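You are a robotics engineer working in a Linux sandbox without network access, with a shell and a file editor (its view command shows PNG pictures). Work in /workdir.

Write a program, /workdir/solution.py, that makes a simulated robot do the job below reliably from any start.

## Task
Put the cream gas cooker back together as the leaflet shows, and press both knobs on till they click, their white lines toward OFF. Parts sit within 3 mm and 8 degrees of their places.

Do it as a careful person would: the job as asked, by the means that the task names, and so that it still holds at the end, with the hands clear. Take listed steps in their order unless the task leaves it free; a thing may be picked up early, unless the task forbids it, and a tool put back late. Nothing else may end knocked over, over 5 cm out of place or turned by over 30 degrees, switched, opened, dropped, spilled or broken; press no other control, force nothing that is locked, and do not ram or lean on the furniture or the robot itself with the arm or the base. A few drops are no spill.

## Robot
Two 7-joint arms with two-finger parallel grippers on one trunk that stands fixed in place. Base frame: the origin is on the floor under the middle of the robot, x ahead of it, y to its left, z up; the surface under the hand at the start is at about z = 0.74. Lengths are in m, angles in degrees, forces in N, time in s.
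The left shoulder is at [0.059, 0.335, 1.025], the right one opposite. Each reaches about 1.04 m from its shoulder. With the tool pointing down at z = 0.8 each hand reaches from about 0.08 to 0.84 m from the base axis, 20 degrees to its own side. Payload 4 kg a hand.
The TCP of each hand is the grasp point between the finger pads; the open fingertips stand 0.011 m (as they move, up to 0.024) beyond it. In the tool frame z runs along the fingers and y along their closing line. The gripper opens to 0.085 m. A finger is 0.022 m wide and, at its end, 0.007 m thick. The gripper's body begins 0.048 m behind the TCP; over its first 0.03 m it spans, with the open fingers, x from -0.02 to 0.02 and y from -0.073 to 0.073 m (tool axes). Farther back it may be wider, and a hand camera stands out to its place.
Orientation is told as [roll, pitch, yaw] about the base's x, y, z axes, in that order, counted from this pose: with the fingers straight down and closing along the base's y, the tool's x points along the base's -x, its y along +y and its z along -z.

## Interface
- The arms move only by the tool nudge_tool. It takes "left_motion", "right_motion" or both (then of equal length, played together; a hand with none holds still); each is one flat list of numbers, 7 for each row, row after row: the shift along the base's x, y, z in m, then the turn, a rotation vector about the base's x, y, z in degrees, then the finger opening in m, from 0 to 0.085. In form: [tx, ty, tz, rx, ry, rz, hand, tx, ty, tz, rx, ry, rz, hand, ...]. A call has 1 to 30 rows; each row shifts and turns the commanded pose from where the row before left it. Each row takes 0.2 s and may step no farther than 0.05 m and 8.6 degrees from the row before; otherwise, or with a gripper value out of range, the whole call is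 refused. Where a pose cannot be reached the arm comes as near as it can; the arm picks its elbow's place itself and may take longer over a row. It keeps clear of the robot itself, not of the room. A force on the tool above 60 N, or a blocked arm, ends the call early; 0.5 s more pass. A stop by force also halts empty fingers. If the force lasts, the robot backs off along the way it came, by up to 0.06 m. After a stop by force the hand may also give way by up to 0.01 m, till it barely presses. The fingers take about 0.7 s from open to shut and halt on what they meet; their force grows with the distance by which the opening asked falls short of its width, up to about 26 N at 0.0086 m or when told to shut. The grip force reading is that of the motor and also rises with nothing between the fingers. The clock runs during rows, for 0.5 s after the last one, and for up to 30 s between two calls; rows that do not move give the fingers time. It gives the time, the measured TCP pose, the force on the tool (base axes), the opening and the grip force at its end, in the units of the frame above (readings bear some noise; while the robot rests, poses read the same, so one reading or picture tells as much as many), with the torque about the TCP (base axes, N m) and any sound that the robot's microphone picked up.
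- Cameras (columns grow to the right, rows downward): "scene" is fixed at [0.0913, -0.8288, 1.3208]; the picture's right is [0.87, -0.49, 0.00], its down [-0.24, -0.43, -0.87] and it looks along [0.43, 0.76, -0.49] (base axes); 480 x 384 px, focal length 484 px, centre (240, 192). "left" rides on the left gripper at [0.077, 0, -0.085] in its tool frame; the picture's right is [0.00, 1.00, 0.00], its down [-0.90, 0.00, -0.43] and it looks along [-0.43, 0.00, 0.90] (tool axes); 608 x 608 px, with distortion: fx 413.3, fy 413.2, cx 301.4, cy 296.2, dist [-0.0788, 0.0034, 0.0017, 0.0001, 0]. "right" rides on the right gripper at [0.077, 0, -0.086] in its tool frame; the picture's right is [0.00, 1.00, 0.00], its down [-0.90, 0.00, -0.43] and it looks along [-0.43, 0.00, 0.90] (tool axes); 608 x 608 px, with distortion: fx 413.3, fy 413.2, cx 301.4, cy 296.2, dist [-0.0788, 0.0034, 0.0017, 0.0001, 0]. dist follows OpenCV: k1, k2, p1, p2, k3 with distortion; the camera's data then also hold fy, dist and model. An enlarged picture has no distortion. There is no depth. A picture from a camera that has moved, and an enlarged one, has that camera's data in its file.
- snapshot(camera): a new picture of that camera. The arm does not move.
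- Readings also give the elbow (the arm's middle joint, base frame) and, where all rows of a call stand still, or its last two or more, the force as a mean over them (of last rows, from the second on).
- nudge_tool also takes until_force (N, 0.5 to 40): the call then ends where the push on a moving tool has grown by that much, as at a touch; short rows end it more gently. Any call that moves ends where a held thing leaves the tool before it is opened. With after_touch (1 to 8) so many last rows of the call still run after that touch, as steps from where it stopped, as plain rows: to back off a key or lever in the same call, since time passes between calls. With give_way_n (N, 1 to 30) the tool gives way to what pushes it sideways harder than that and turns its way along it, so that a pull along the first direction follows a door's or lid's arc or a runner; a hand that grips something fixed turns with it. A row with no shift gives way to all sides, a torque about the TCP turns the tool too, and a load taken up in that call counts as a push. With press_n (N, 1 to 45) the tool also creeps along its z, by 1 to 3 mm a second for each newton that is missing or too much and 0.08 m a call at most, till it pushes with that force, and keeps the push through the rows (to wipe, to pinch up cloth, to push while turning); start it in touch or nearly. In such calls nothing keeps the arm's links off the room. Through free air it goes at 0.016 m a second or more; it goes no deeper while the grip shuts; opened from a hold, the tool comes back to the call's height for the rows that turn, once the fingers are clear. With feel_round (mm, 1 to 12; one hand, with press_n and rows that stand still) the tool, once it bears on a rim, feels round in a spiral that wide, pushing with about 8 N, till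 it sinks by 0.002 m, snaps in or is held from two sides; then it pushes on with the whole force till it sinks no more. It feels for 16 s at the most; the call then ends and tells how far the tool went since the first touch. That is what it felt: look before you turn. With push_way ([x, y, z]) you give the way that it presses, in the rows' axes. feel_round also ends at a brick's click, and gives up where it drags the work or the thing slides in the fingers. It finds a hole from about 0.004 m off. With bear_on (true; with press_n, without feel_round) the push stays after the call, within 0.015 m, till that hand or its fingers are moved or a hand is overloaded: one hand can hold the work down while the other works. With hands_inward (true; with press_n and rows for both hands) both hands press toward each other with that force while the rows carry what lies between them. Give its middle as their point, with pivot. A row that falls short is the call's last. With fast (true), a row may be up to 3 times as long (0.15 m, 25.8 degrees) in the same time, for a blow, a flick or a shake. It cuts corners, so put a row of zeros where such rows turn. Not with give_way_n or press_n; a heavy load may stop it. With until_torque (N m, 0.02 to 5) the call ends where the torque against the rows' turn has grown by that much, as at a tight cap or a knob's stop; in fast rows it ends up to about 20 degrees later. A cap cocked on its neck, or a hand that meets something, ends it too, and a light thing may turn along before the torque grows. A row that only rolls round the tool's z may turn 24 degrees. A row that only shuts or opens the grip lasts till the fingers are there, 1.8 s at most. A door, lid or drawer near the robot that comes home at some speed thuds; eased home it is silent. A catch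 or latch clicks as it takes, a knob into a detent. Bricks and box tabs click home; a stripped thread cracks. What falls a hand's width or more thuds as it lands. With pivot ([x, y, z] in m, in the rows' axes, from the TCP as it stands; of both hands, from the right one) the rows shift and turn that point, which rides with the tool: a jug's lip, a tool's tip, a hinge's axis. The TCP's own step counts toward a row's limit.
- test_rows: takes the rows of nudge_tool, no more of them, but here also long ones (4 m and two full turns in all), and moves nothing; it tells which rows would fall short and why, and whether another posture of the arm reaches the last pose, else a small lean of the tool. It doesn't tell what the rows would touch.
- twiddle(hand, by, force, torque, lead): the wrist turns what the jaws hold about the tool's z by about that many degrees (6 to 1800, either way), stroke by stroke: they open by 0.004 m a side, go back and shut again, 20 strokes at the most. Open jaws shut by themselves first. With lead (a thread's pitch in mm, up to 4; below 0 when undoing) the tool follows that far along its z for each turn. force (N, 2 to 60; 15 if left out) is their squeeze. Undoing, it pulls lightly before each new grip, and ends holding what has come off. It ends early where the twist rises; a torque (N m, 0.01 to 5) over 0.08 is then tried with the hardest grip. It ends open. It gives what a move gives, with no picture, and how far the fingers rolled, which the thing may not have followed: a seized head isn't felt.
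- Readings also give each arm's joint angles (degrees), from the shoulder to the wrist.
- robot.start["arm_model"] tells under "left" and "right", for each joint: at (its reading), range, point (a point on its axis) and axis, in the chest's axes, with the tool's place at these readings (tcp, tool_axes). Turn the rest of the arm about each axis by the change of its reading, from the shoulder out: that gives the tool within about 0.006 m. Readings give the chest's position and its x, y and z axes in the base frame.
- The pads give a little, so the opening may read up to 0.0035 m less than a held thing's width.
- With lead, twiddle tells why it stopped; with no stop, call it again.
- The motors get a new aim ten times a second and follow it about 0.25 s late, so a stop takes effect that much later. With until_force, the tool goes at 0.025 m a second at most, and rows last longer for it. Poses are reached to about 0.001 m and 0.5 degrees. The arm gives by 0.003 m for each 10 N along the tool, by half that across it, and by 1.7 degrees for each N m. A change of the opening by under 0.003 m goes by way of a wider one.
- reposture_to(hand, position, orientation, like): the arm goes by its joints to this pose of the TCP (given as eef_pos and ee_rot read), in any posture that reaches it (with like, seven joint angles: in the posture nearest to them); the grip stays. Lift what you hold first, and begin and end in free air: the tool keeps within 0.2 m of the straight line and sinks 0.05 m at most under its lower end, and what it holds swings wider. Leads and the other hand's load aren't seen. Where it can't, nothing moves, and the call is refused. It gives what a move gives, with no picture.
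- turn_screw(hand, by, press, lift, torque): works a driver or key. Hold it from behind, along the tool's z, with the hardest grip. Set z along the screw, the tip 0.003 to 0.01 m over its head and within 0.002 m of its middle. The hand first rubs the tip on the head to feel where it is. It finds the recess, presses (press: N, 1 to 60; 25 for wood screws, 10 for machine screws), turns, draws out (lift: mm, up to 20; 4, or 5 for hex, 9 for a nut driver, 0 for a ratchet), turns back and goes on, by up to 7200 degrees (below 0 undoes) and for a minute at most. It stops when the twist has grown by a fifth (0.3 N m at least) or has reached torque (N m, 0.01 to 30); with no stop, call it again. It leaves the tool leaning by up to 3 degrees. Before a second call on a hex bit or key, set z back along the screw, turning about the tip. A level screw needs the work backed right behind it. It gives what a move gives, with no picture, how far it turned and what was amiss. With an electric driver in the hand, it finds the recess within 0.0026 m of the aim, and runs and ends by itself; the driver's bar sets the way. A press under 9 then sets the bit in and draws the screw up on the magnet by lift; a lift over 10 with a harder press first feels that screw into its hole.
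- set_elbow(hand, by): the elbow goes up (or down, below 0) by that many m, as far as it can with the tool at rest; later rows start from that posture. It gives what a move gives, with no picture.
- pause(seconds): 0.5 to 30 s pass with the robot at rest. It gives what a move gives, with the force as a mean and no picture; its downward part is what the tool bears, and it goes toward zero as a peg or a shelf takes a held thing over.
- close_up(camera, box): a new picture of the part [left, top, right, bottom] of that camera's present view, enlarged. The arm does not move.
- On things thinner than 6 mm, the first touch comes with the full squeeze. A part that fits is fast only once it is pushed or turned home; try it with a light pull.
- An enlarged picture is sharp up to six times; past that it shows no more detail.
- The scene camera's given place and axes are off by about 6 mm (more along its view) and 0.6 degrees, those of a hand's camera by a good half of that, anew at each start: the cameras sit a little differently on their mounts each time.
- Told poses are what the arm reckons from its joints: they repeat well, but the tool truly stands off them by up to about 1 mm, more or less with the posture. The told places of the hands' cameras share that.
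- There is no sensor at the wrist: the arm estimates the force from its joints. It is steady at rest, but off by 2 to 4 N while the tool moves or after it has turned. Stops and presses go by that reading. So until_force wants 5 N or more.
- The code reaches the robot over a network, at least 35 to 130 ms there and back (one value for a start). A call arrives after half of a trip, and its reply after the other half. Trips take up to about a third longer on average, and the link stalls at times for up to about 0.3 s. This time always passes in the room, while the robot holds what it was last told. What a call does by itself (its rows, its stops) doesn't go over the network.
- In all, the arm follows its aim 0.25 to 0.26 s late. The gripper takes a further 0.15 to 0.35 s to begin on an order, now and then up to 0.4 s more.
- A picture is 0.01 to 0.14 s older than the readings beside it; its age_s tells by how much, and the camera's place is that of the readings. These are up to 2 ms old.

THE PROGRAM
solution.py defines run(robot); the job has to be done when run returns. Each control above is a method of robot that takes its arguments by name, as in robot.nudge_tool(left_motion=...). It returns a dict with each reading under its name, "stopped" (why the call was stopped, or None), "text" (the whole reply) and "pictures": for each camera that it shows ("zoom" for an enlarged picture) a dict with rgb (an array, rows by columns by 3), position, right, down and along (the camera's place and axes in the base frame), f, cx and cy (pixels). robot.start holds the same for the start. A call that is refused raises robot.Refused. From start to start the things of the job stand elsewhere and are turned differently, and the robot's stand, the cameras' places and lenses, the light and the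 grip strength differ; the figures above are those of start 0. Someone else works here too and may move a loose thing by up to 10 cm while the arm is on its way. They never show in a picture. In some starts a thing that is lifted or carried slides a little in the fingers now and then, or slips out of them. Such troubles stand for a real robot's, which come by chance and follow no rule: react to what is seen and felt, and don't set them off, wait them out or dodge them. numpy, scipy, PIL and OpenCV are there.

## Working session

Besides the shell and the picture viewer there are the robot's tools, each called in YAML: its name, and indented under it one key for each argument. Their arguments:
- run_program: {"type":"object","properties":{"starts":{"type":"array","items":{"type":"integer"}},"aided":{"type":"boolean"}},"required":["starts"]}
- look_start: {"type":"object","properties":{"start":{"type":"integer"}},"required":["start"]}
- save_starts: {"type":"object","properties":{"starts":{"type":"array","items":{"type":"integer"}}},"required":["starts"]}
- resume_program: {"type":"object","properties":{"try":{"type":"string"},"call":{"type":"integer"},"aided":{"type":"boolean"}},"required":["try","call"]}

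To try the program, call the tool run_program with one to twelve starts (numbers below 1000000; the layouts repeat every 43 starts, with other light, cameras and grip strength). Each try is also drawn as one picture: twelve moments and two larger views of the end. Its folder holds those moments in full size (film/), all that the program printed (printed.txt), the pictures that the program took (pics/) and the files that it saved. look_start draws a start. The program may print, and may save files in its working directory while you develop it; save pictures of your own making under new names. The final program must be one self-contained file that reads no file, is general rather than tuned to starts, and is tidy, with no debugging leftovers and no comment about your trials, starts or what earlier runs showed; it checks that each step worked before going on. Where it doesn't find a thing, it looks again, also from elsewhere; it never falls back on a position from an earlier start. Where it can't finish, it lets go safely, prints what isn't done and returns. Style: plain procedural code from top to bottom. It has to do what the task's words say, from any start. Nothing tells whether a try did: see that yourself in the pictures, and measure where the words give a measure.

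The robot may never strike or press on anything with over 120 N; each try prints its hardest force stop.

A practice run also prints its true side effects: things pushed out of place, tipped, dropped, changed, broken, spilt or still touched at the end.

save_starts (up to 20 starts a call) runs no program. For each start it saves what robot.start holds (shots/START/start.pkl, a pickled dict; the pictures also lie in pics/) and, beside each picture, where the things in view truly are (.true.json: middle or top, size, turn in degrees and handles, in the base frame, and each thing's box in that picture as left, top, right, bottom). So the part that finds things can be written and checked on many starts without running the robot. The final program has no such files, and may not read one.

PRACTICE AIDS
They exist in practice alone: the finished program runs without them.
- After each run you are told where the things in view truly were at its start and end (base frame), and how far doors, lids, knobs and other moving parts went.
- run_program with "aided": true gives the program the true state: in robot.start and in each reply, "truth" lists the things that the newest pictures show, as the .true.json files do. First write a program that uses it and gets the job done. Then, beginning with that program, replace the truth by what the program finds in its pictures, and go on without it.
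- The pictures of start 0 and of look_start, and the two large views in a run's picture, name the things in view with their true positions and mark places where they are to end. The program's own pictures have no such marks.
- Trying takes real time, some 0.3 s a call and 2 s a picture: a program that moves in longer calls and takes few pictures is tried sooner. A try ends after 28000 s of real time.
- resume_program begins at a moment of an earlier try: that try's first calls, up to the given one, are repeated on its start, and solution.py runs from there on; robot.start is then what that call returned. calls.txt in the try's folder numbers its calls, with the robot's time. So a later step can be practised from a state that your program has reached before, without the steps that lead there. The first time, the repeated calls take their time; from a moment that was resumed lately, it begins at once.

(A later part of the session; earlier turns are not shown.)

View /workdir/dev/t.png

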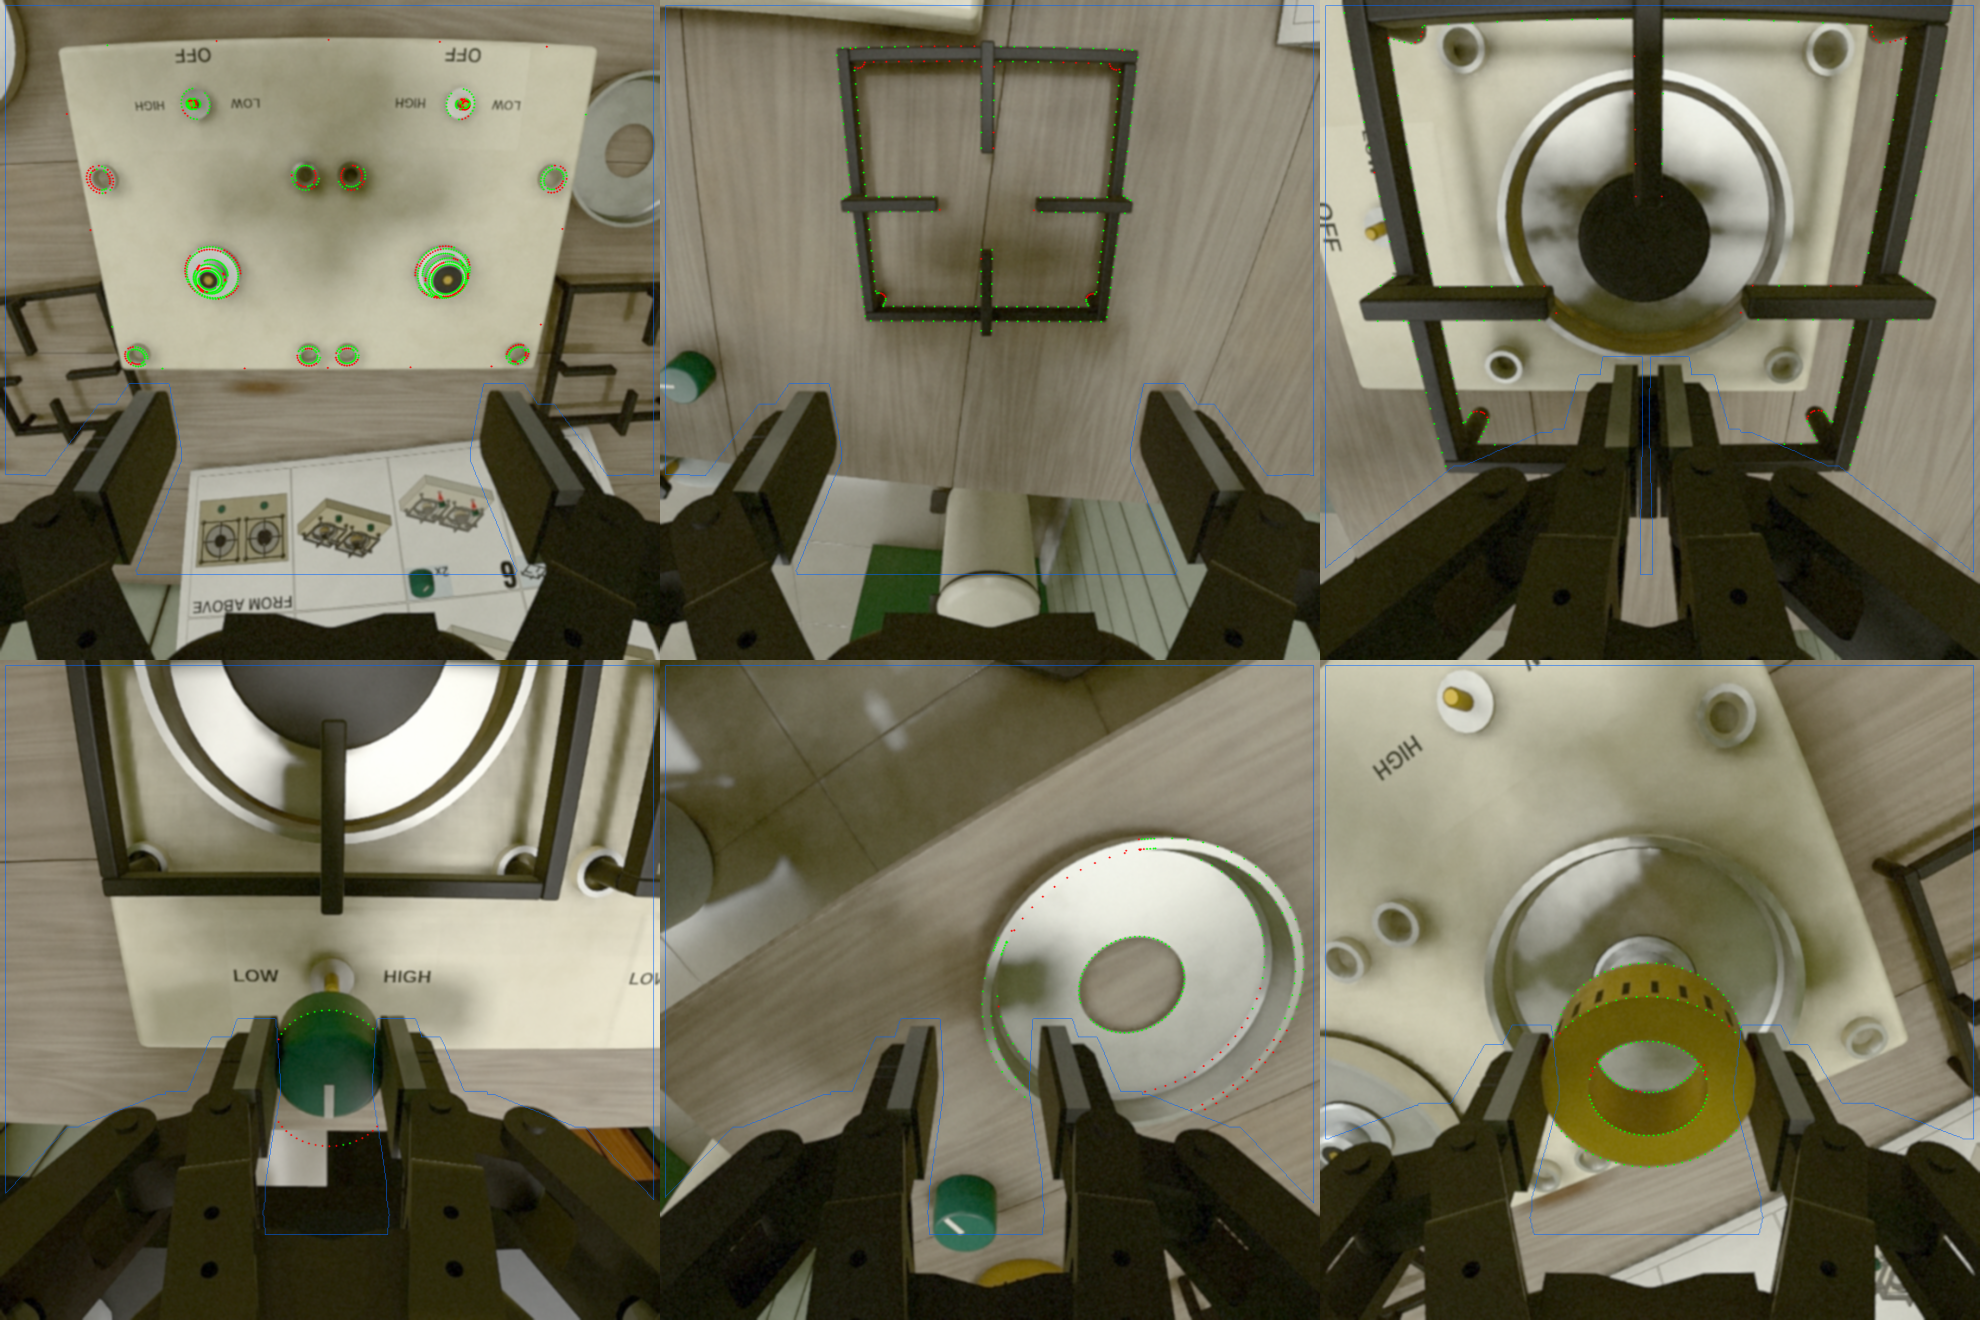

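```bash
cd /workdir; ls; ls dev runs; wc -l dev/*.py; cat dev/p1.py
```

```text
dev
pics
runs
shots
solution.py
start0
dev:
base.py
cal.py
cal7.npy
ck.py
col.py
e0.npy
geo.py
geo2.py
h.py
lg.sh
m0.png
m1.png
m2.png
m3.png
mont.py
p1.py
t.png
t1.py
tile.py
vis.py

runs:
002_start1
005_start0
006_start0
007_start0
008_start0
009_start0
010_start0
011_start0
   65 dev/base.py
   21 dev/cal.py
   16 dev/ck.py
   30 dev/col.py
   31 dev/geo.py
   63 dev/geo2.py
   40 dev/h.py
   24 dev/mont.py
  381 dev/p1.py
    8 dev/t1.py
   13 dev/tile.py
   66 dev/vis.py
  758 total
"""Reassemble the gas cooker: drip rings, crowns, caps, pan supports, knobs.

Poses are 4 x 4 matrices. A thing's frame lies at the middle of its foot, the cooker's on its top
between the burners. A hand's frame lies at the TCP, with z toward the wrist, y along the closing
line and the camera on the -x side. Shapes are written in mm, all else in m and degrees.
"""
import itertools

import cv2
import numpy as np
from scipy.optimize import least_squares
from scipy.spatial.transform import Rotation

MM = 0.001
TABLE = 0.74
HOB = TABLE + 0.055
SIDE = {"left": 1, "right": -1}


# ---------------------------------------------------------------- poses

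def pose(x=0.0, y=0.0, z=0.0, roll=0.0, pitch=0.0, yaw=0.0):
    T = np.eye(4)
    T[:3, :3] = Rotation.from_euler("xyz", [roll, pitch, yaw], degrees=True).as_matrix()
    T[:3, 3] = x, y, z
    return T


def numbers(T):
    """The inverse of pose(): x, y, z, roll, pitch, yaw."""
    angles = np.arctan2([T[2, 1], -T[2, 0], T[1, 0]], [T[2, 2], np.hypot(*T[:2, 0]), T[0, 0]])
    return np.r_[T[:3, 3], np.degrees(angles)]


def moved(T, shift, turn=(0, 0, 0)):
    """T shifted, and turned about its own origin by a rotation vector in radians."""
    T = T.copy()
    T[:3, :3] = Rotation.from_rotvec(turn).as_matrix() @ T[:3, :3]
    T[:3, 3] += shift
    return T


def raised(T, height):
    return moved(T, (0, 0, height))


def transform(T, points):
    return np.asarray(points) @ T[:3, :3].T + T[:3, 3]


def relative(frame, T):
    return np.linalg.solve(frame, T)


def tilt(T):
    return np.degrees(np.arccos(np.clip(T[2, 2], -1, 1)))


def apart(A, B):
    return np.linalg.norm(A[:2, 3] - B[:2, 3])


def unit(v):
    return v / np.maximum(np.linalg.norm(v, axis=-1, keepdims=True), 1e-12)


def wrap(angle, period=360):
    return (angle + period / 2) % period - period / 2


# ---------------------------------------------------------------- shapes
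# An edge sample is four vectors: point, tangent, and the normals of the two faces that meet there.

def circle(radius, z, count=36):
    a = np.arange(count) * 2 * np.pi / count
    return np.c_[radius * np.cos(a), radius * np.sin(a), np.full(count, z)]


def grid(xs, ys, zs):
    return np.array(list(itertools.product(xs, ys, zs)), float)


def turned_edges(profile, x=0, y=0):
    """Edge samples of a round body; its (r, z) profile runs outward, then up, then inward."""
    profile = np.array(profile, float)
    count = int(np.clip(3 * profile[:, 0].max(), 20, 72))
    runs = np.diff(profile, axis=0)
    normals = [circle(dz, -dr, count) for dr, dz in unit(runs)]
    tangent = np.cross([0, 0, 1], circle(1, 0, count))
    facet = tangent * np.tan(np.pi / count)
    samples = [np.stack([circle(r, z, count), tangent, a, b], 1)
               for (r, z), a, b in zip(profile[1:], normals, normals[1:])]
    for start, run, normal in zip(profile, runs, normals):
        steps = int(abs(run[1]) / 3)
        for k in range(steps):
            points = circle(*(start + run * (k + 0.5) / steps), count)
            samples.append(np.stack([points, circle(*unit(run), count), normal - facet, normal + facet], 1))
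    samples = np.concatenate(samples)
    samples[:, 0] += x, y, 0
    return samples


def box_edges(box, rounding, spacing):
    low, high = np.array(box[0::2]) + 0.25 * rounding, np.array(box[1::2]) - 0.25 * rounding
    axes, samples = np.eye(3), []
    for (i, j, k), a, b in itertools.product([(0, 1, 2), (1, 2, 0), (2, 0, 1)], (-1, 1), (-1, 1)):
        steps = int((high[i] - low[i]) / spacing)
        for step in range(steps):
            share = axes[i] * (step + 0.5) / steps + axes[j] * (a > 0) + axes[k] * (b > 0)
            samples.append([low + share * (high - low), axes[i], a * axes[j], b * axes[k]])
    return np.array(samples).reshape(-1, 4, 3)


def shape(colour, edges, inside, outside, boxes=(), tubes=(), creases=False, yaws=(0,), **sizes):
    """Boxes are (x0, x1, y0, y1, z0, z1), tubes (x, y, r0, r1, z0, z1). The points inside show
    the colour from above and those outside do not; creases tells whether inner edges show."""
    edges = np.concatenate(edges)
    edges[:, 0] *= MM
    return dict(colour=colour, edges=edges, inside=np.vstack(inside) * MM, outside=np.vstack(outside) * MM,
                boxes=np.array(boxes) * MM, tubes=np.array(tubes) * MM, creases=creases, yaws=yaws,
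                **{name: size * MM for name, size in sizes.items()})


def ring_shape():
    profile = [(20.5, 0), (55, 0), (57.5, 18), (54.5, 18), (52, 2.5), (20.5, 2.5), (20.5, 0)]
    return shape("pale", [turned_edges(profile)], [circle(28, 2), circle(38, 2), circle(54, 18)],
                 [circle(12, 2), circle(66, 18)], tubes=[(0, 0, 20.5, 55, 0, 2.5), (0, 0, 54.5, 56, 0, 18)],
                 creases=True, radius=58, height=18, width=6, depth=18)


def crown_shape(radius, bore):
    profile = [(bore, 0), (radius, 0), (radius, 20), (bore, 20), (bore, 1.5), (bore + 1.5, 0)]
    return shape("brass", [turned_edges(profile)], [circle(radius - 5, 20)], [circle(radius + 9, 20)],
                 tubes=[(0, 0, bore, radius, 0, 20)], creases=True,
                 radius=radius, height=20, width=2 * radius, depth=12)


def cap_shape(radius, spigot):
    profile = [(0, 0), (spigot - 1.5, 0), (spigot, 1.5), (spigot, 7), (radius, 7), (radius, 14.5),
               (radius - 0.45, 15.55), (radius - 1.5, 16), (0, 16)]
    return shape("dark", [turned_edges(profile)], [circle(radius - 5, 16), circle(8, 16)], [circle(radius + 8, 16)],
                 tubes=[(0, 0, -1, spigot - 1, 0, 7), (0, 0, -radius, radius, 7, 15.5)],
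                 radius=radius, height=16, width=2 * radius, depth=7)


def knob_shape():
    profile = [(0, 0), (16, 0), (16, 12), (15.2, 20), (14.6, 21.4), (13.2, 22), (0, 22)]
    return shape("green", [turned_edges(profile)], [circle(10, 22), circle(5, 22)], [circle(25, 22)],
                 tubes=[(0, 0, -16, 16, 0, 12), (0, 0, -15, 15, 0, 21.5)], radius=16, height=22, width=32, depth=11)


def support_shape():
    bars = []
    for x0, x1, y0, y1, z0, z1 in [(65, 71, -71, 71, 20, 29), (65, 71, -3, 3, 28, 41), (23, 71, -3, 3, 39, 48)]:
        bars += [(x0, x1, y0, y1, z0, z1), (-x1, -x0, y0, y1, z0, z1),
                 (y0, y1, x0, x1, z0, z1), (y0, y1, -x1, -x0, z0, z1)]
    feet = list(itertools.product((-68, 68), repeat=2))
    edges = [box_edges(bar, 0.8, 6) for bar in bars]
    edges += [turned_edges([(0, 0), (2.5, 0), (4, 2), (4, 20)], x, y) for x, y in feet]
    quarters = [pose(yaw=yaw) for yaw in (0, 90, 180, 270)]
    inside = np.vstack([grid([68], range(-66, 67, 6), [26]), grid(range(27, 70, 4), [0], [45])])
    outside = np.vstack([grid([56, 80], [-48, -36, -24, 24, 36, 48], [26]), grid([25, 35, 45], [-12, 12], [45])])
    return shape("dark", edges, [transform(T, inside) for T in quarters], [transform(T, outside) for T in quarters],
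                 boxes=bars, tubes=[(x, y, -4, 4, 1, 20) for x, y in feet], yaws=range(-45, 45, 6),
                 radius=100, height=48, width=6, depth=7)


def cooker_shape():
    body = (-149, 85, -170, 170, -50, 0)
    edges, tubes = [box_edges(body, 4, 60)], []
    for y, stub in ((83, 15), (-83, 11)):
        edges.append(turned_edges([(20, 2), (20, 4.5), (18.5, 6), (stub, 6), (stub, 16), (stub - 2, 18),
                                   (stub - 4, 18), (stub - 4, 17)], 0, y))
        edges.append(turned_edges([(9, 1), (9, 3), (3, 3), (3, 13), (2, 14), (0, 14)], -112.5, y))
        tubes += [(0, y, -20, 19, 0, 5.5), (0, y, -stub, stub - 0.5, 0, 17), (-112.5, y, -3, 3, 0, 13.5)]
        for dx, dy in itertools.product((-68, 68), repeat=2):
            edges.append(turned_edges([(9, 5), (9, 7), (6.8, 7), (6, 4.2)], dx, y + dy))
            tubes.append((dx, y + dy, 6.8, 9, 0, 7))
    inside = [grid(range(-140, 80, 12), [-160, 160], [0]), grid([-140, 76], range(-160, 161, 12), [0])]
    outside = [grid(range(-140, 80, 12), [-182, 182], [0]), grid([-161, 97], range(-160, 161, 12), [0])]
    return shape("pale", edges, inside, outside, [body], tubes, creases=True, yaws=range(-24, 25, 4), radius=230)


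def leaflet_shape():
    """The card leans back from its lower edge, whose middle is the origin."""
    heights = range(10, 270, 20)
    inside = [grid([0.42 * z], range(-186, 187, 31), [z]) for z in heights[:6]]
    outside = [grid([0.42 * z], [-215, -205, 205, 215], [z]) for z in heights[:6]]
    outside.append(grid([-10], range(-190, 191, 10), [0]))
    return shape("pale", [np.zeros((0, 4, 3))], inside, outside, yaws=range(-21, 22, 3), radius=330,
                 boxes=[(0.42 * z - 4, 150, -202, 202, 0, z + 10) for z in heights])


SHAPES = {"drip ring": ring_shape(), "large crown": crown_shape(28, 15.6), "small crown": crown_shape(22, 11.6),
          "large cap": cap_shape(30, 15), "small cap": cap_shape(24, 11), "pan support": support_shape(),
          "knob": knob_shape(), "cooker": cooker_shape(), "leaflet": leaflet_shape()}


def distance(kind, T, points):
    """Signed distance of points from a thing that stands at T."""
    x, y, z = np.moveaxis((points - T[:3, 3]) @ T[:3, :3], -1, 0).astype(np.float32)
    gaps = [[np.maximum(x0 - x, x - x1), np.maximum(y0 - y, y - y1), np.maximum(z0 - z, z - z1)]
            for x0, x1, y0, y1, z0, z1 in SHAPES[kind]["boxes"].tolist()]
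    for cx, cy, r0, r1, z0, z1 in SHAPES[kind]["tubes"].tolist():
        r = np.hypot(x - cx, y - cy)
        gaps.append([r0 - r, r - r1, np.maximum(z0 - z, z - z1)])
    gaps = np.array(gaps)
    return (np.linalg.norm(np.maximum(gaps, 0), axis=1) + np.minimum(gaps.max(1), 0)).min(0)


def fingertip(opening):
    """How far the fingertips stand beyond the TCP; they swing on links."""
    return np.sqrt(0.05715 ** 2 - (opening / 2 - 0.0055) ** 2) - 0.0326


def hand_blocks(opening):
    """The hand as blocks, each given by its lower and its upper rectangle (x0, x1, y0, y1, z)."""
    y, z = opening / 2 / MM, -fingertip(opening) / MM
    finger = np.array([[(-11, 11, y, y + 7.5, z), (-11, 11, y, y + 7.5, z + 38)],
                       [(-8, 8, y + 7, y + 14, z + 5), (-8, 8, y + 7, y + 15, z + 38)],
                       [(-14, 14, y, y + 18, z + 36), (-14, 14, y, y + 31, z + 46)],
                       [(-19, 19, y, y + 14, z + 41), (-19, 19, 6, 22, 80)],
                       [(-14, 14, y + 10, y + 33, z + 46), (-14, 14, 38, 64 + y / 4, 72 + y * 0.6)]])
    body = [[(-20, 20, -26, 26, 48), (-20, 20, -45, 45, 85)],
            [(-38, 58, -40, 40, 85), (-45, 58, -45, 45, 135)],
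            [(-80, 46, -46, 46, 135), (-46, 46, -46, 46, 310)],
            [(-98, -62, -16, 16, 82), (-102, -62, -16, 16, 125)]]
    return np.concatenate([finger, finger * (1, 1, -1, -1, 1), body]) * MM


def block_points(block, counts=(2, 2, 2)):
    return np.vstack([grid(np.linspace(x0, x1, counts[0]), np.linspace(y0, y1, counts[1]), [z])
                      for x0, x1, y0, y1, z in np.linspace(*block, counts[2])])


# ---------------------------------------------------------------- pictures

def project(view, points):
    x, y, depth = np.moveaxis((points - view["pose"][:3, 3]) @ view["pose"][:3, :3], -1, 0)
    depth = np.maximum(depth, np.hypot(x, y) / 1.6 + 1e-9)
    x, y = x / depth, y / depth
    k1, k2, p1, p2, k3 = view["dist"]
    r2 = x * x + y * y
    gain = 1 + r2 * (k1 + r2 * (k2 + r2 * k3))
    bent = [x * gain + 2 * p1 * x * y + p2 * (r2 + 2 * x * x), y * gain + 2 * p2 * x * y + p1 * (r2 + 2 * y * y)]
    return np.stack(bent, -1) * view["focal"] + view["centre"]


def sample(image, pixels):
    found = cv2.remap(image, np.float32(pixels).reshape(len(pixels), -1, 2), None, cv2.INTER_LINEAR)
    return found.reshape(pixels.shape[:-1] + image.shape[2:])


def make_view(picture, mount, hand_pose, opening):
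    """A picture with its camera, its colour measures and a mask of what the hand leaves free."""
    told = pose(*picture["position"])
    told[:3, :3] = Rotation.from_matrix(np.transpose([picture[k] for k in ("right", "down", "along")])).as_matrix()
    rgb = cv2.GaussianBlur(np.float32(picture["rgb"]), (0, 0), 0.8)
    r, g, b = np.moveaxis(np.log(rgb + 6), -1, 0)
    light, yellow = (r + g + b) / 3, (r + g) / 2 - b
    view = dict(told=told, pose=told @ mount, hand=hand_pose, dist=picture.get("dist", np.zeros(5)),
                focal=np.array([picture["f"], picture.get("fy", picture["f"])]),
                centre=np.array([picture["cx"], picture["cy"]]) - 0.5,
                rgb=rgb, dark=-light, brass=yellow, green=2.5 * (g - r), pale=0.6 * light - 3 * (r - g) - 0.7 * yellow)
    free = np.ones(light.shape, np.uint8)
    for block in hand_blocks(opening)[:11]:
        corners = project(view, transform(hand_pose, block_points(block)))
        cv2.fillConvexPoly(free, cv2.convexHull(np.int32(corners)), 0)
    view["free"] = np.float32(cv2.erode(free, np.ones((11, 11)), borderValue=0))
    return view


def edges_in_view(view, kind, T, hiders):
    """A thing's edge samples that a view shows: points, tangents, outward ways, whether they are
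    its outline, and their share of those that a free view would show."""
    edges = SHAPES[kind]["edges"]
    eye = relative(T, view["pose"])[:3, 3]
    sight = unit(eye - edges[:, 0])
    facing = np.einsum("nij,nj->ni", edges[:, 2:], sight)
    rim = facing.prod(1) < 0
    crease = (facing.min(1) > 0.15) & (np.einsum("ni,ni->n", edges[:, 2], edges[:, 3]) < 0.75)
    keep = rim | (crease & SHAPES[kind]["creases"])
    edges, sight, rim = edges[keep], sight[keep], rim[keep]
    outward = unit(edges[:, 2] + edges[:, 3])
    rays = sight[:, None] * np.r_[1:12:1.5, 12:90:3][:, None] * MM
    starts = (edges[:, 0] + outward * 0.8 * MM)[:, None]
    outline = rim & (distance(kind, np.eye(4), starts - rays).min(1) > 0)
    keep = (distance(kind, np.eye(4), starts + rays).min(1) > 0) & (outline | SHAPES[kind]["creases"])
    total = keep.sum()
    keep &= sample(view["free"], project(view, transform(T, edges[:, 0]))) > 0.99
    for other, place in hiders:
        if apart(T, place) < SHAPES[kind]["radius"] + SHAPES[other]["radius"] + 0.06:
            keep &= distance(other, place, transform(T, starts + rays[:, 2:])).min(1) > MM
    return edges[keep, 0], edges[keep, 1], outward[keep], outline[keep], keep.sum() / max(total, 1)


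def match_edges(view, kind, T, samples, reach):
    """Look across each sample, up to reach pixels, for an edge in the picture. Gives the offsets,
    whether there is one, and how the offsets change with a shift and a turn of the thing."""
    points, tangents, outward, outline, _ = samples
    points = transform(T, points)
    pixels = project(view, points)
    slopes = (project(view, points[:, None] + np.eye(3) * 1e-4) - pixels[:, None]) / 1e-4
    along = unit(np.einsum("ni,nij->nj", tangents @ T[:3, :3].T, slopes))
    across = along[:, ::-1] * (1, -1)
    across *= np.where(np.einsum("ni,nij,nj->n", outward @ T[:3, :3].T, slopes, across) < 0, -1, 1)[:, None]
    steps = np.arange(-reach - 2.5, reach + 2.6, 0.5)
    lines = pixels[:, None] + steps[:, None] * across[:, None]
    rgb, colour = sample(view["rgb"], lines), sample(view[SHAPES[kind]["colour"]], lines)
    contrast = np.linalg.norm(rgb[:, 6:-2] - rgb[:, 2:-6], axis=2)
    before, peak, after = contrast[:, :-2], contrast[:, 1:-1], contrast[:, 2:]
    drop = colour[:, 1:-9] - colour[:, 9:-1]
    strength = peak / (rgb[:, 5:-5].mean(2) + 25)
    if SHAPES[kind]["colour"] != "pale":
        strength = np.where(outline[:, None], drop / 2, strength)
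    merit = np.sqrt(np.maximum(strength, 0)) * (strength > 0.07) * (peak >= before) * (peak > after)
    merit = merit * np.exp(-(steps[5:-5] / reach) ** 2) * (sample(view["free"], lines)[:, 5:-5] > 0)
    best = np.arange(len(points)), merit.argmax(1)
    bend = np.minimum(before[best] + after[best] - 2 * peak[best], -1e-6)
    offsets = steps[5:-5][best[1]] + np.clip(0.25 * (before[best] - after[best]) / bend, -0.25, 0.25)
    by_shift = np.einsum("nij,nj->ni", slopes, across)
    return offsets, merit[best] > 0, np.c_[by_shift, np.cross(points - T[:3, 3], by_shift)]


# How far a fit may stray from its guess: x, y, z in m, then turns about them in radians.
FLAT = np.array([0.02, 0.02, 1e-5, 1e-5, 1e-5, 0.2])
NEAR = np.array([0.002, 0.002, 0.001, 0.005, 0.005, 0.01])
FREE = np.array([0.01, 0.01, 0.005, 0.1, 0.1, 0.1])


def fit(views, kind, guess, freedom, hiders=(), reach=12):
    """Draw a thing's edges onto those in the views. Gives its pose, the share of the edges in view
    that match, and the largest share of the thing that a view shows."""
    change, T, match, shown = np.zeros(6), guess, 0.0, 0.0
    for step, span in enumerate(np.maximum(np.round(reach * 0.7 ** np.arange(9)), 2)):
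        if step % 4 == 0:
            samples = [edges_in_view(view, kind, T, hiders) for view in views]
            shown = max(s[4] for s in samples)
        found = [match_edges(view, kind, T, s, span) for view, s in zip(views, samples) if len(s[0]) > 12]
        if not found:
            return guess, 0.0, 0.0
        offsets, valid, slopes = (np.concatenate(column) for column in zip(*found))
        match = np.mean(valid & (abs(offsets) < 1))
        if step == 3 and valid.mean() < 0.4:
            break
        update = np.zeros(6)
        for scale in (span / 2, span / 4, span / 5):
            weighted = slopes.T * valid / (1 + ((offsets - slopes @ update) / scale) ** 2) ** 2 / (2 * scale) ** 2
            update = np.linalg.solve(weighted @ slopes + np.diag(freedom ** -2.0),
                                     weighted @ offsets - change / freedom ** 2)
        change += update
        T = moved(guess, change[:3], change[3:])
    return T, match, shown


def candidates(views, kind, level, count):
    """The likeliest poses of a thing that stands at a height, going by its colour from above."""
    form, cell = SHAPES[kind], 0.003
    xs, ys = np.arange(0.2, 1.05, cell), np.arange(-0.66, 0.66, cell)
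    marks = np.vstack([form["inside"], form["outside"]])
    weights = np.r_[[1 / len(form["inside"])] * len(form["inside"]), [-1 / len(form["outside"])] * len(form["outside"])]
    half = int(np.hypot(*marks[:, :2].T).max() / cell) + 1
    scores = np.zeros((len(form["yaws"]), len(xs), len(ys)))
    for z in np.unique(marks[:, 2]):
        plane = np.stack(np.meshgrid(xs, ys, [level + z], indexing="ij"), -1)[:, :, 0]
        total, cover = 0, 0
        for view in views:
            pixels, colour = project(view, plane), view[form["colour"]]
            colour = np.clip(colour - np.median(colour[view["free"] > 0]), -0.8, 1.2)
            total, cover = total + sample(colour * view["free"], pixels), cover + sample(view["free"], pixels)
        for score, yaw in zip(scores, form["yaws"]):
            kernel, here = np.zeros((2 * half + 1,) * 2, np.float32), marks[:, 2] == z
            cells = np.round(transform(pose(yaw=yaw), marks[here])[:, :2] / cell).astype(int) + half
            np.add.at(kernel, tuple(cells.T), weights[here])
            score += cv2.filter2D(total / np.maximum(cover, 1), -1, kernel, borderType=cv2.BORDER_CONSTANT)
    found = []
    while len(found) < count and scores.max() > 0.12:
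        k, i, j = np.unravel_index(scores.argmax(), scores.shape)
        found.append(pose(xs[i], ys[j], level, yaw=form["yaws"][k]))
        scores[:, max(i - 7, 0):i + 8, max(j - 7, 0):j + 8] = 0
    return found
```

```bash
cd /workdir; cat dev/h.py dev/t1.py dev/base.py; cat solution.py; cat dev/lg.sh
```

```text
import sys,json,glob,pickle,time,re
sys.path.insert(0,'/workdir/dev')
from p1 import *
np.set_printoptions(suppress=True,linewidth=170,precision=2)
KIND={'steel drip ring':'drip ring','large brass burner crown':'large crown','small brass burner crown':'small crown','large black burner cap':'large cap','small black burner cap':'small cap','iron pan support':'pan support','green cooker knob':'knob','cooker leaflet':'leaflet'}
a_=np.radians(25.4)
CAM=np.eye(4); CAM[:3,:3]=np.array([[0,1,0],[np.cos(a_),0,np.sin(a_)],[np.sin(a_),0,-np.cos(a_)]]).T; CAM[:3,3]=(-.0765,0,.0853)
def pic(f):
    c=json.load(open(f[:-4]+'.json')); c['rgb']=cv2.imread(f)[:,:,::-1].copy(); return c
def lview(f,w=.085,mount=np.eye(4)):
    c=pic(f); told=pose(*c['position']); told[:3,:3]=np.transpose([c[k] for k in('right','down','along')])
    v=make_view(c,mount,told@np.linalg.inv(CAM),w); v['name']=f; return v
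def rview(run,i,w=.085,mounts=None):
    f=glob.glob(f'/workdir/runs/{run:03d}_*/pics/{i:03d}_*.png')[0]
    return lview(f,w,np.eye(4) if mounts is None else mounts['left' if 'left' in f else 'right'] if isinstance(mounts,dict) else mounts)
def sview(s,h):
    d=pickle.load(open(f'/workdir/shots/{s}/start.pkl','rb'))
    return make_view(d['pictures'][h],np.eye(4),pose(*d[h+'_eef_pos'],*d[h+'_ee_rot']),.085)
def struth(s):
    th={}
    for c in ('scene','left','right'):
        for t in json.load(open(f'/workdir/shots/{s%43}/pics/000_{c}.true.json'))['things']: th[tuple(t['centre'])]=t
    return [(KIND[t['name']],pose(*t['centre'][:2],.74,yaw=t['yaw']+90)) for t in th.values()]
def overlay(v,items,hiders=(),k=2):
    im=(255*(v['rgb'][:,:,::-1]/255.)**.6).astype(np.uint8); im=cv2.resize(im,None,fx=k,fy=k,interpolation=cv2.INTER_CUBIC)
    cs,_=cv2.findContours(np.uint8(v['free']),cv2.RETR_LIST,cv2.CHAIN_APPROX_SIMPLE); cv2.drawContours(im,[c*k for c in cs],-1,(255,100,0),1)
    for kind,T in items:
        s=edges_in_view(v,kind,T,hiders) if kind!='leaflet' else None
        if s is None: P=np.vstack([SHAPES[kind]['inside'],SHAPES[kind]['outside']]); ok=np.arange(len(P))<len(SHAPES[kind]['inside'])
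        else:
            P=s[0]
            if len(P)<2: continue
            o,va,_=match_edges(v,kind,T,s,2); ok=va&(abs(o)<1)
        for u,g in zip(project(v,transform(T,P)),ok): cv2.circle(im,tuple(int(x) for x in ((u+.5)*k-.5)*16),20 if s else 50,(0,255,0) if g else (0,0,255),-1,cv2.LINE_AA,4)
    return im
def tile(ims,cols,sz=608,out='/workdir/dev/t.png'):
    ims=[cv2.resize(i,(sz,sz),interpolation=cv2.INTER_AREA) for i in ims]
    while len(ims)%cols: ims.append(ims[0]*0)
    cv2.imwrite(out,np.vstack([np.hstack(ims[i:i+cols]) for i in range(0,len(ims),cols)]))
def mm(T): n=numbers(T); return np.round(np.r_[n[:3]*1000,n[3:]],1)
from h import *
ims=[]
for run,i,w,kind,g,fr in ((6,3,.085,'cooker',None,FREE),(8,161,.085,'pan support',None,FREE),(8,172,.006,'pan support',pose(.54,-.082,.837),FREE),(8,216,.032,'knob',pose(.426,.084,.839),FREE),(8,21,.03,'drip ring',None,FREE),(8,78,.056,'large crown',pose(.541,.084,.843),FREE)):
    v=rview(run,i,w); t=time.time()
    if g is None: g=candidates([v],kind,HOB if kind=='cooker' else TABLE,1)[0]
    t1=time.time(); T,m,s=fit([v],kind,g,fr,reach=20); print(kind,mm(g),mm(T),m,s,t1-t,time.time()-t1)
    ims.append(overlay(v,[(kind,T)]))
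tile(ims,3,660)
import numpy as np, cv2
from scipy.spatial.transform import Rotation as Rot
R0=np.diag([-1.,1,-1])
S={}
def pose(h):
    r=S['r']
    return np.array(r[h+'_eef_pos']), Rot.from_euler('xyz',r[h+'_ee_rot'],degrees=True)
def rows(h,p,R,w,step=.045,turn=8):
    p0,Ra=pose(h)
    d=np.array(p)-p0; rv=(R*Ra.inv()).as_rotvec(degrees=True)
    n=max(1,int(np.ceil(max(np.linalg.norm(d)/step,np.linalg.norm(rv)/turn))))
    return [[*(d/n),*(rv/n),w]]*n
def show(h,tag=''):
    r=S['r']
    print(tag,'t',r['time'],r[h+'_eef_pos'],r[h+'_ee_rot'],'F',r[h+'_contact_force'],'T',r[h+'_wrist_torque'],'w',r[h+'_gripper_width'],r[h+'_gripper_force'],r['stopped'],'J',r[h+'_joint angles'])
    for l in r['text'].split('\n'):
        if not l.startswith(('left_','right_','time','chest')): print('      |',l)
def nudge(h,rw,**k):
    for i in range(0,len(rw),30):
        S['r']=S['robot'].nudge_tool(**{h+'_motion':[float(v) for r in rw[i:i+30] for v in r]},**k)
    show(h)
    return S['r']
def move(h,p,e=(0,0,0),w=.085,step=.045,**k):
    R=e if isinstance(e,Rot) else Rot.from_euler('xyz',e,degrees=True)
    return nudge(h,rows(h,p,R,w,step),**k)
def look(h,target,dist,e,w=.085,up=0):
    R=Rot.from_euler('xyz',e,degrees=True); M=R.as_matrix()@R0
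    a=np.radians(25.4-up)
    al=M@np.array([-np.sin(a),0,np.cos(a)])
    move(h,np.array(target)-al*dist-M@np.array([.077,0,-.085]),R,w)
def proj(c,P):
    d=np.atleast_2d(P)-c['position']
    z=d@np.array(c['along']); x=d@np.array(c['right'])/z; y=d@np.array(c['down'])/z
    if c.get('dist') is not None:
        k1,k2,p1,p2,k3=c['dist']; r=x*x+y*y; g=1+k1*r+k2*r*r+k3*r**3
        x,y=x*g+2*p1*x*y+p2*(r+2*x*x),y*g+p1*(r+2*y*y)+2*p2*x*y
    return np.stack([c['cx']+c['f']*x,c['cy']+c.get('fy',c['f'])*y],-1)
def snap(h):
    r=S['robot'].snapshot(camera=h); S['pic']=r['pictures'][h]; S['truth']=r.get('truth'); return S['pic']
def zoom(h,P,rad):
    c=S['pic']; u,v=proj(c,P)[0]; r=rad*c['f']/((np.array(P)-c['position'])@c['along'])
    r=min(r,303); u=np.clip(u,r,607-r); v=np.clip(v,r,607-r)
    r=S['robot'].close_up(camera=h,box=[int(u-r),int(v-r),int(u+r),int(v+r)])
    return r['pictures']['zoom']
CMD={}
SIDE={'left':1,'right':-1}
def sync(h):
    p,R=pose(h); e=R.as_euler('xyz',degrees=True); CMD[h]=np.r_[p,e[0],e[1],unwrap(h,p,e[2])]
def unwrap(h,p,yaw):
    s=SIDE[h]; az=np.degrees(np.arctan2(p[1]-s*.335,p[0]-.06))
    return az+s*((s*(yaw-az))%360)
def go(h,p,yaw,w,pitch=0,roll=0,step=.045,hold=0,**k):
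    a=CMD[h]; b=np.r_[p,roll,pitch,unwrap(h,p,yaw)]
    n=max(1,int(np.ceil(max(np.linalg.norm(b[:3]-a[:3])/step,np.linalg.norm(b[3:]-a[3:])/8))))
    q=np.linspace(a,b,n+1); R=Rot.from_euler('xyz',q[:,3:],degrees=True)
    rw=np.c_[np.diff(q[:,:3],axis=0),(R[1:]*R[:-1].inv()).as_rotvec(degrees=True),np.full(n,w)].tolist()+[[0,0,0,0,0,0,w]]*hold
    r=nudge(h,rw,**k); CMD[h]=b
    print('      err',np.round((pose(h)[0]-b[:3])*1000,1))
    if r['stopped'] or np.linalg.norm(pose(h)[0]-b[:3])>.003: sync(h)
    return r
def grip(h,w): return nudge(h,[[0,0,0,0,0,0,w]]*2)
def tr(name,near):
    l=[t for t in S['truth'] if name in t['name']]
    if not l: print('   no truth'); return
    t=min(l,key=lambda t:np.linalg.norm(np.array(t['centre'][:2])-near[:2])); print('   TRUE',t); return t
import numpy as np, cv2
from scipy.spatial.transform import Rotation as Rot
R0=np.diag([-1.,1,-1])
S={}
def pose(h):
    r=S['r']
    return np.array(r[h+'_eef_pos']), Rot.from_euler('xyz',r[h+'_ee_rot'],degrees=True)
def rows(h,p,R,w,step=.045,turn=8):
    p0,Ra=pose(h)
    d=np.array(p)-p0; rv=(R*Ra.inv()).as_rotvec(degrees=True)
    n=max(1,int(np.ceil(max(np.linalg.norm(d)/step,np.linalg.norm(rv)/turn))))
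    return [[*(d/n),*(rv/n),w]]*n
def show(h,tag=''):
    r=S['r']
    print(tag,'t',r['time'],r[h+'_eef_pos'],r[h+'_ee_rot'],'F',r[h+'_contact_force'],'T',r[h+'_wrist_torque'],'w',r[h+'_gripper_width'],r[h+'_gripper_force'],r['stopped'],'J',r[h+'_joint angles'])
    for l in r['text'].split('\n'):
        if not l.startswith(('left_','right_','time','chest')): print('      |',l)
def nudge(h,rw,**k):
    for i in range(0,len(rw),30):
        S['r']=S['robot'].nudge_tool(**{h+'_motion':[float(v) for r in rw[i:i+30] for v in r]},**k)
    show(h)
    return S['r']
def move(h,p,e=(0,0,0),w=.085,step=.045,**k):
    R=e if isinstance(e,Rot) else Rot.from_euler('xyz',e,degrees=True)
    return nudge(h,rows(h,p,R,w,step),**k)
def look(h,target,dist,e,w=.085,up=0):
    R=Rot.from_euler('xyz',e,degrees=True); M=R.as_matrix()@R0
    a=np.radians(25.4-up)
    al=M@np.array([-np.sin(a),0,np.cos(a)])
    move(h,np.array(target)-al*dist-M@np.array([.077,0,-.085]),R,w)
def proj(c,P):
    d=np.atleast_2d(P)-c['position']
    z=d@np.array(c['along']); x=d@np.array(c['right'])/z; y=d@np.array(c['down'])/z
    if c.get('dist') is not None:
        k1,k2,p1,p2,k3=c['dist']; r=x*x+y*y; g=1+k1*r+k2*r*r+k3*r**3
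        x,y=x*g+2*p1*x*y+p2*(r+2*x*x),y*g+p1*(r+2*y*y)+2*p2*x*y
    return np.stack([c['cx']+c['f']*x,c['cy']+c.get('fy',c['f'])*y],-1)
def snap(h):
    r=S['robot'].snapshot(camera=h); S['pic']=r['pictures'][h]; S['truth']=r.get('truth'); return S['pic']
def zoom(h,P,rad):
    c=S['pic']; u,v=proj(c,P)[0]; r=rad*c['f']/((np.array(P)-c['position'])@c['along'])
    r=min(r,303); u=np.clip(u,r,607-r); v=np.clip(v,r,607-r)
    r=S['robot'].close_up(camera=h,box=[int(u-r),int(v-r),int(u+r),int(v+r)])
    return r['pictures']['zoom']
CMD={}
SIDE={'left':1,'right':-1}
def sync(h):
    p,R=pose(h); e=R.as_euler('xyz',degrees=True); CMD[h]=np.r_[p,e[0],e[1],unwrap(h,p,e[2])]
def unwrap(h,p,yaw):
    s=SIDE[h]; az=np.degrees(np.arctan2(p[1]-s*.335,p[0]-.06))
    return az+s*((s*(yaw-az))%360)
def go(h,p,yaw,w,pitch=0,roll=0,step=.045,hold=0,**k):
    a=CMD[h]; b=np.r_[p,roll,pitch,unwrap(h,p,yaw)]
    n=max(1,int(np.ceil(max(np.linalg.norm(b[:3]-a[:3])/step,np.linalg.norm(b[3:]-a[3:])/8))))
    q=np.linspace(a,b,n+1); R=Rot.from_euler('xyz',q[:,3:],degrees=True)
    rw=np.c_[np.diff(q[:,:3],axis=0),(R[1:]*R[:-1].inv()).as_rotvec(degrees=True),np.full(n,w)].tolist()+[[0,0,0,0,0,0,w]]*hold
    r=nudge(h,rw,**k); CMD[h]=b
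    print('      err',np.round((pose(h)[0]-b[:3])*1000,1))
    if r['stopped'] or np.linalg.norm(pose(h)[0]-b[:3])>.003: sync(h)
    return r
def grip(h,w): return nudge(h,[[0,0,0,0,0,0,w]]*2)
def tr(name,near):
    l=[t for t in S['truth'] if name in t['name']]
    if not l: print('   no truth'); return
    t=min(l,key=lambda t:np.linalg.norm(np.array(t['centre'][:2])-near[:2])); print('   TRUE',t); return t
def run(robot):
    S['robot']=robot; S['r']=robot.start; T0=robot.start['truth']
    sync('left');sync('right')
    h='right'; s=-1
    for name in ('ring','large brass','small black','support','knob'):
        print('=====',h,name)
        S['truth']=T0; t=tr(name,np.array([.5,-.4])); c=np.array(t['centre'][:2])
        y0=-15; off=np.zeros(2); roll=0
        if name=='ring': off=np.array([0,-.0585]); z=.74+.024+.0045; w=.03; roll=10
        if 'brass' in name: z=.74+.021+.008; w=t['size'][0]+.016; y0=-20
        if 'black' in name: z=.74+.021+.007; w=t['size'][0]+.016; y0=-20
        if name=='support':
            y0=(t['yaw']+45)%90-45+s*90; off=np.array([.034,0]); z=.74+.036+.024; w=.03
        if name=='knob': z=.74+.023+.008; w=.05; y0=-20
        rz=lambda a:Rot.from_euler('z',a,degrees=True).as_matrix()[:2,:2]
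        g=c+rz(y0)@off
        go(h,[*g,.9],y0,w,roll=roll)
        go(h,[*g,z+.03],y0,w,roll=roll)
        go(h,[*g,z],y0,w,roll=roll,until_force=8); grip(h,0); snap(h); tr(name,c)
        go(h,[*g,.92],y0,0,step=.03,roll=roll); snap(h); t=tr(name,c)
        for pitch in (-26,-55):
            go(h,[.33,-.55,1.15],-131,0,pitch=pitch,roll=roll,hold=2)
            k=snap('scene'); t=tr(name,np.array([.33,-.55])); u,v=proj(k,t['centre'])[0]; r=max(40,t['size'][0]*.62*484/.38)
            robot.close_up(camera='scene',box=[max(0,int(u-r)),max(0,int(v-r*.8)),min(480,int(u+r)),int(v+r*.8)])
        go(h,[*g,.92],y0,0,roll=roll); go(h,[*g,z+.02],y0,0,roll=roll); go(h,[*g,z+.001],y0,0,roll=roll,until_force=8); grip(h,w); go(h,[*g,.92],y0,w,roll=roll)
grep -v -e 'joints allow' $1/printed.txt | sed -e "s/ J \[.*//" -e "s/'name': '[a-z ]*', //" -e "s/'size': \[[^]]*\], //" -e 's/the force on the tool changed.*/FORCE/' -e 's/ None//' -e 's/ T \[[^]]*\]//'
```

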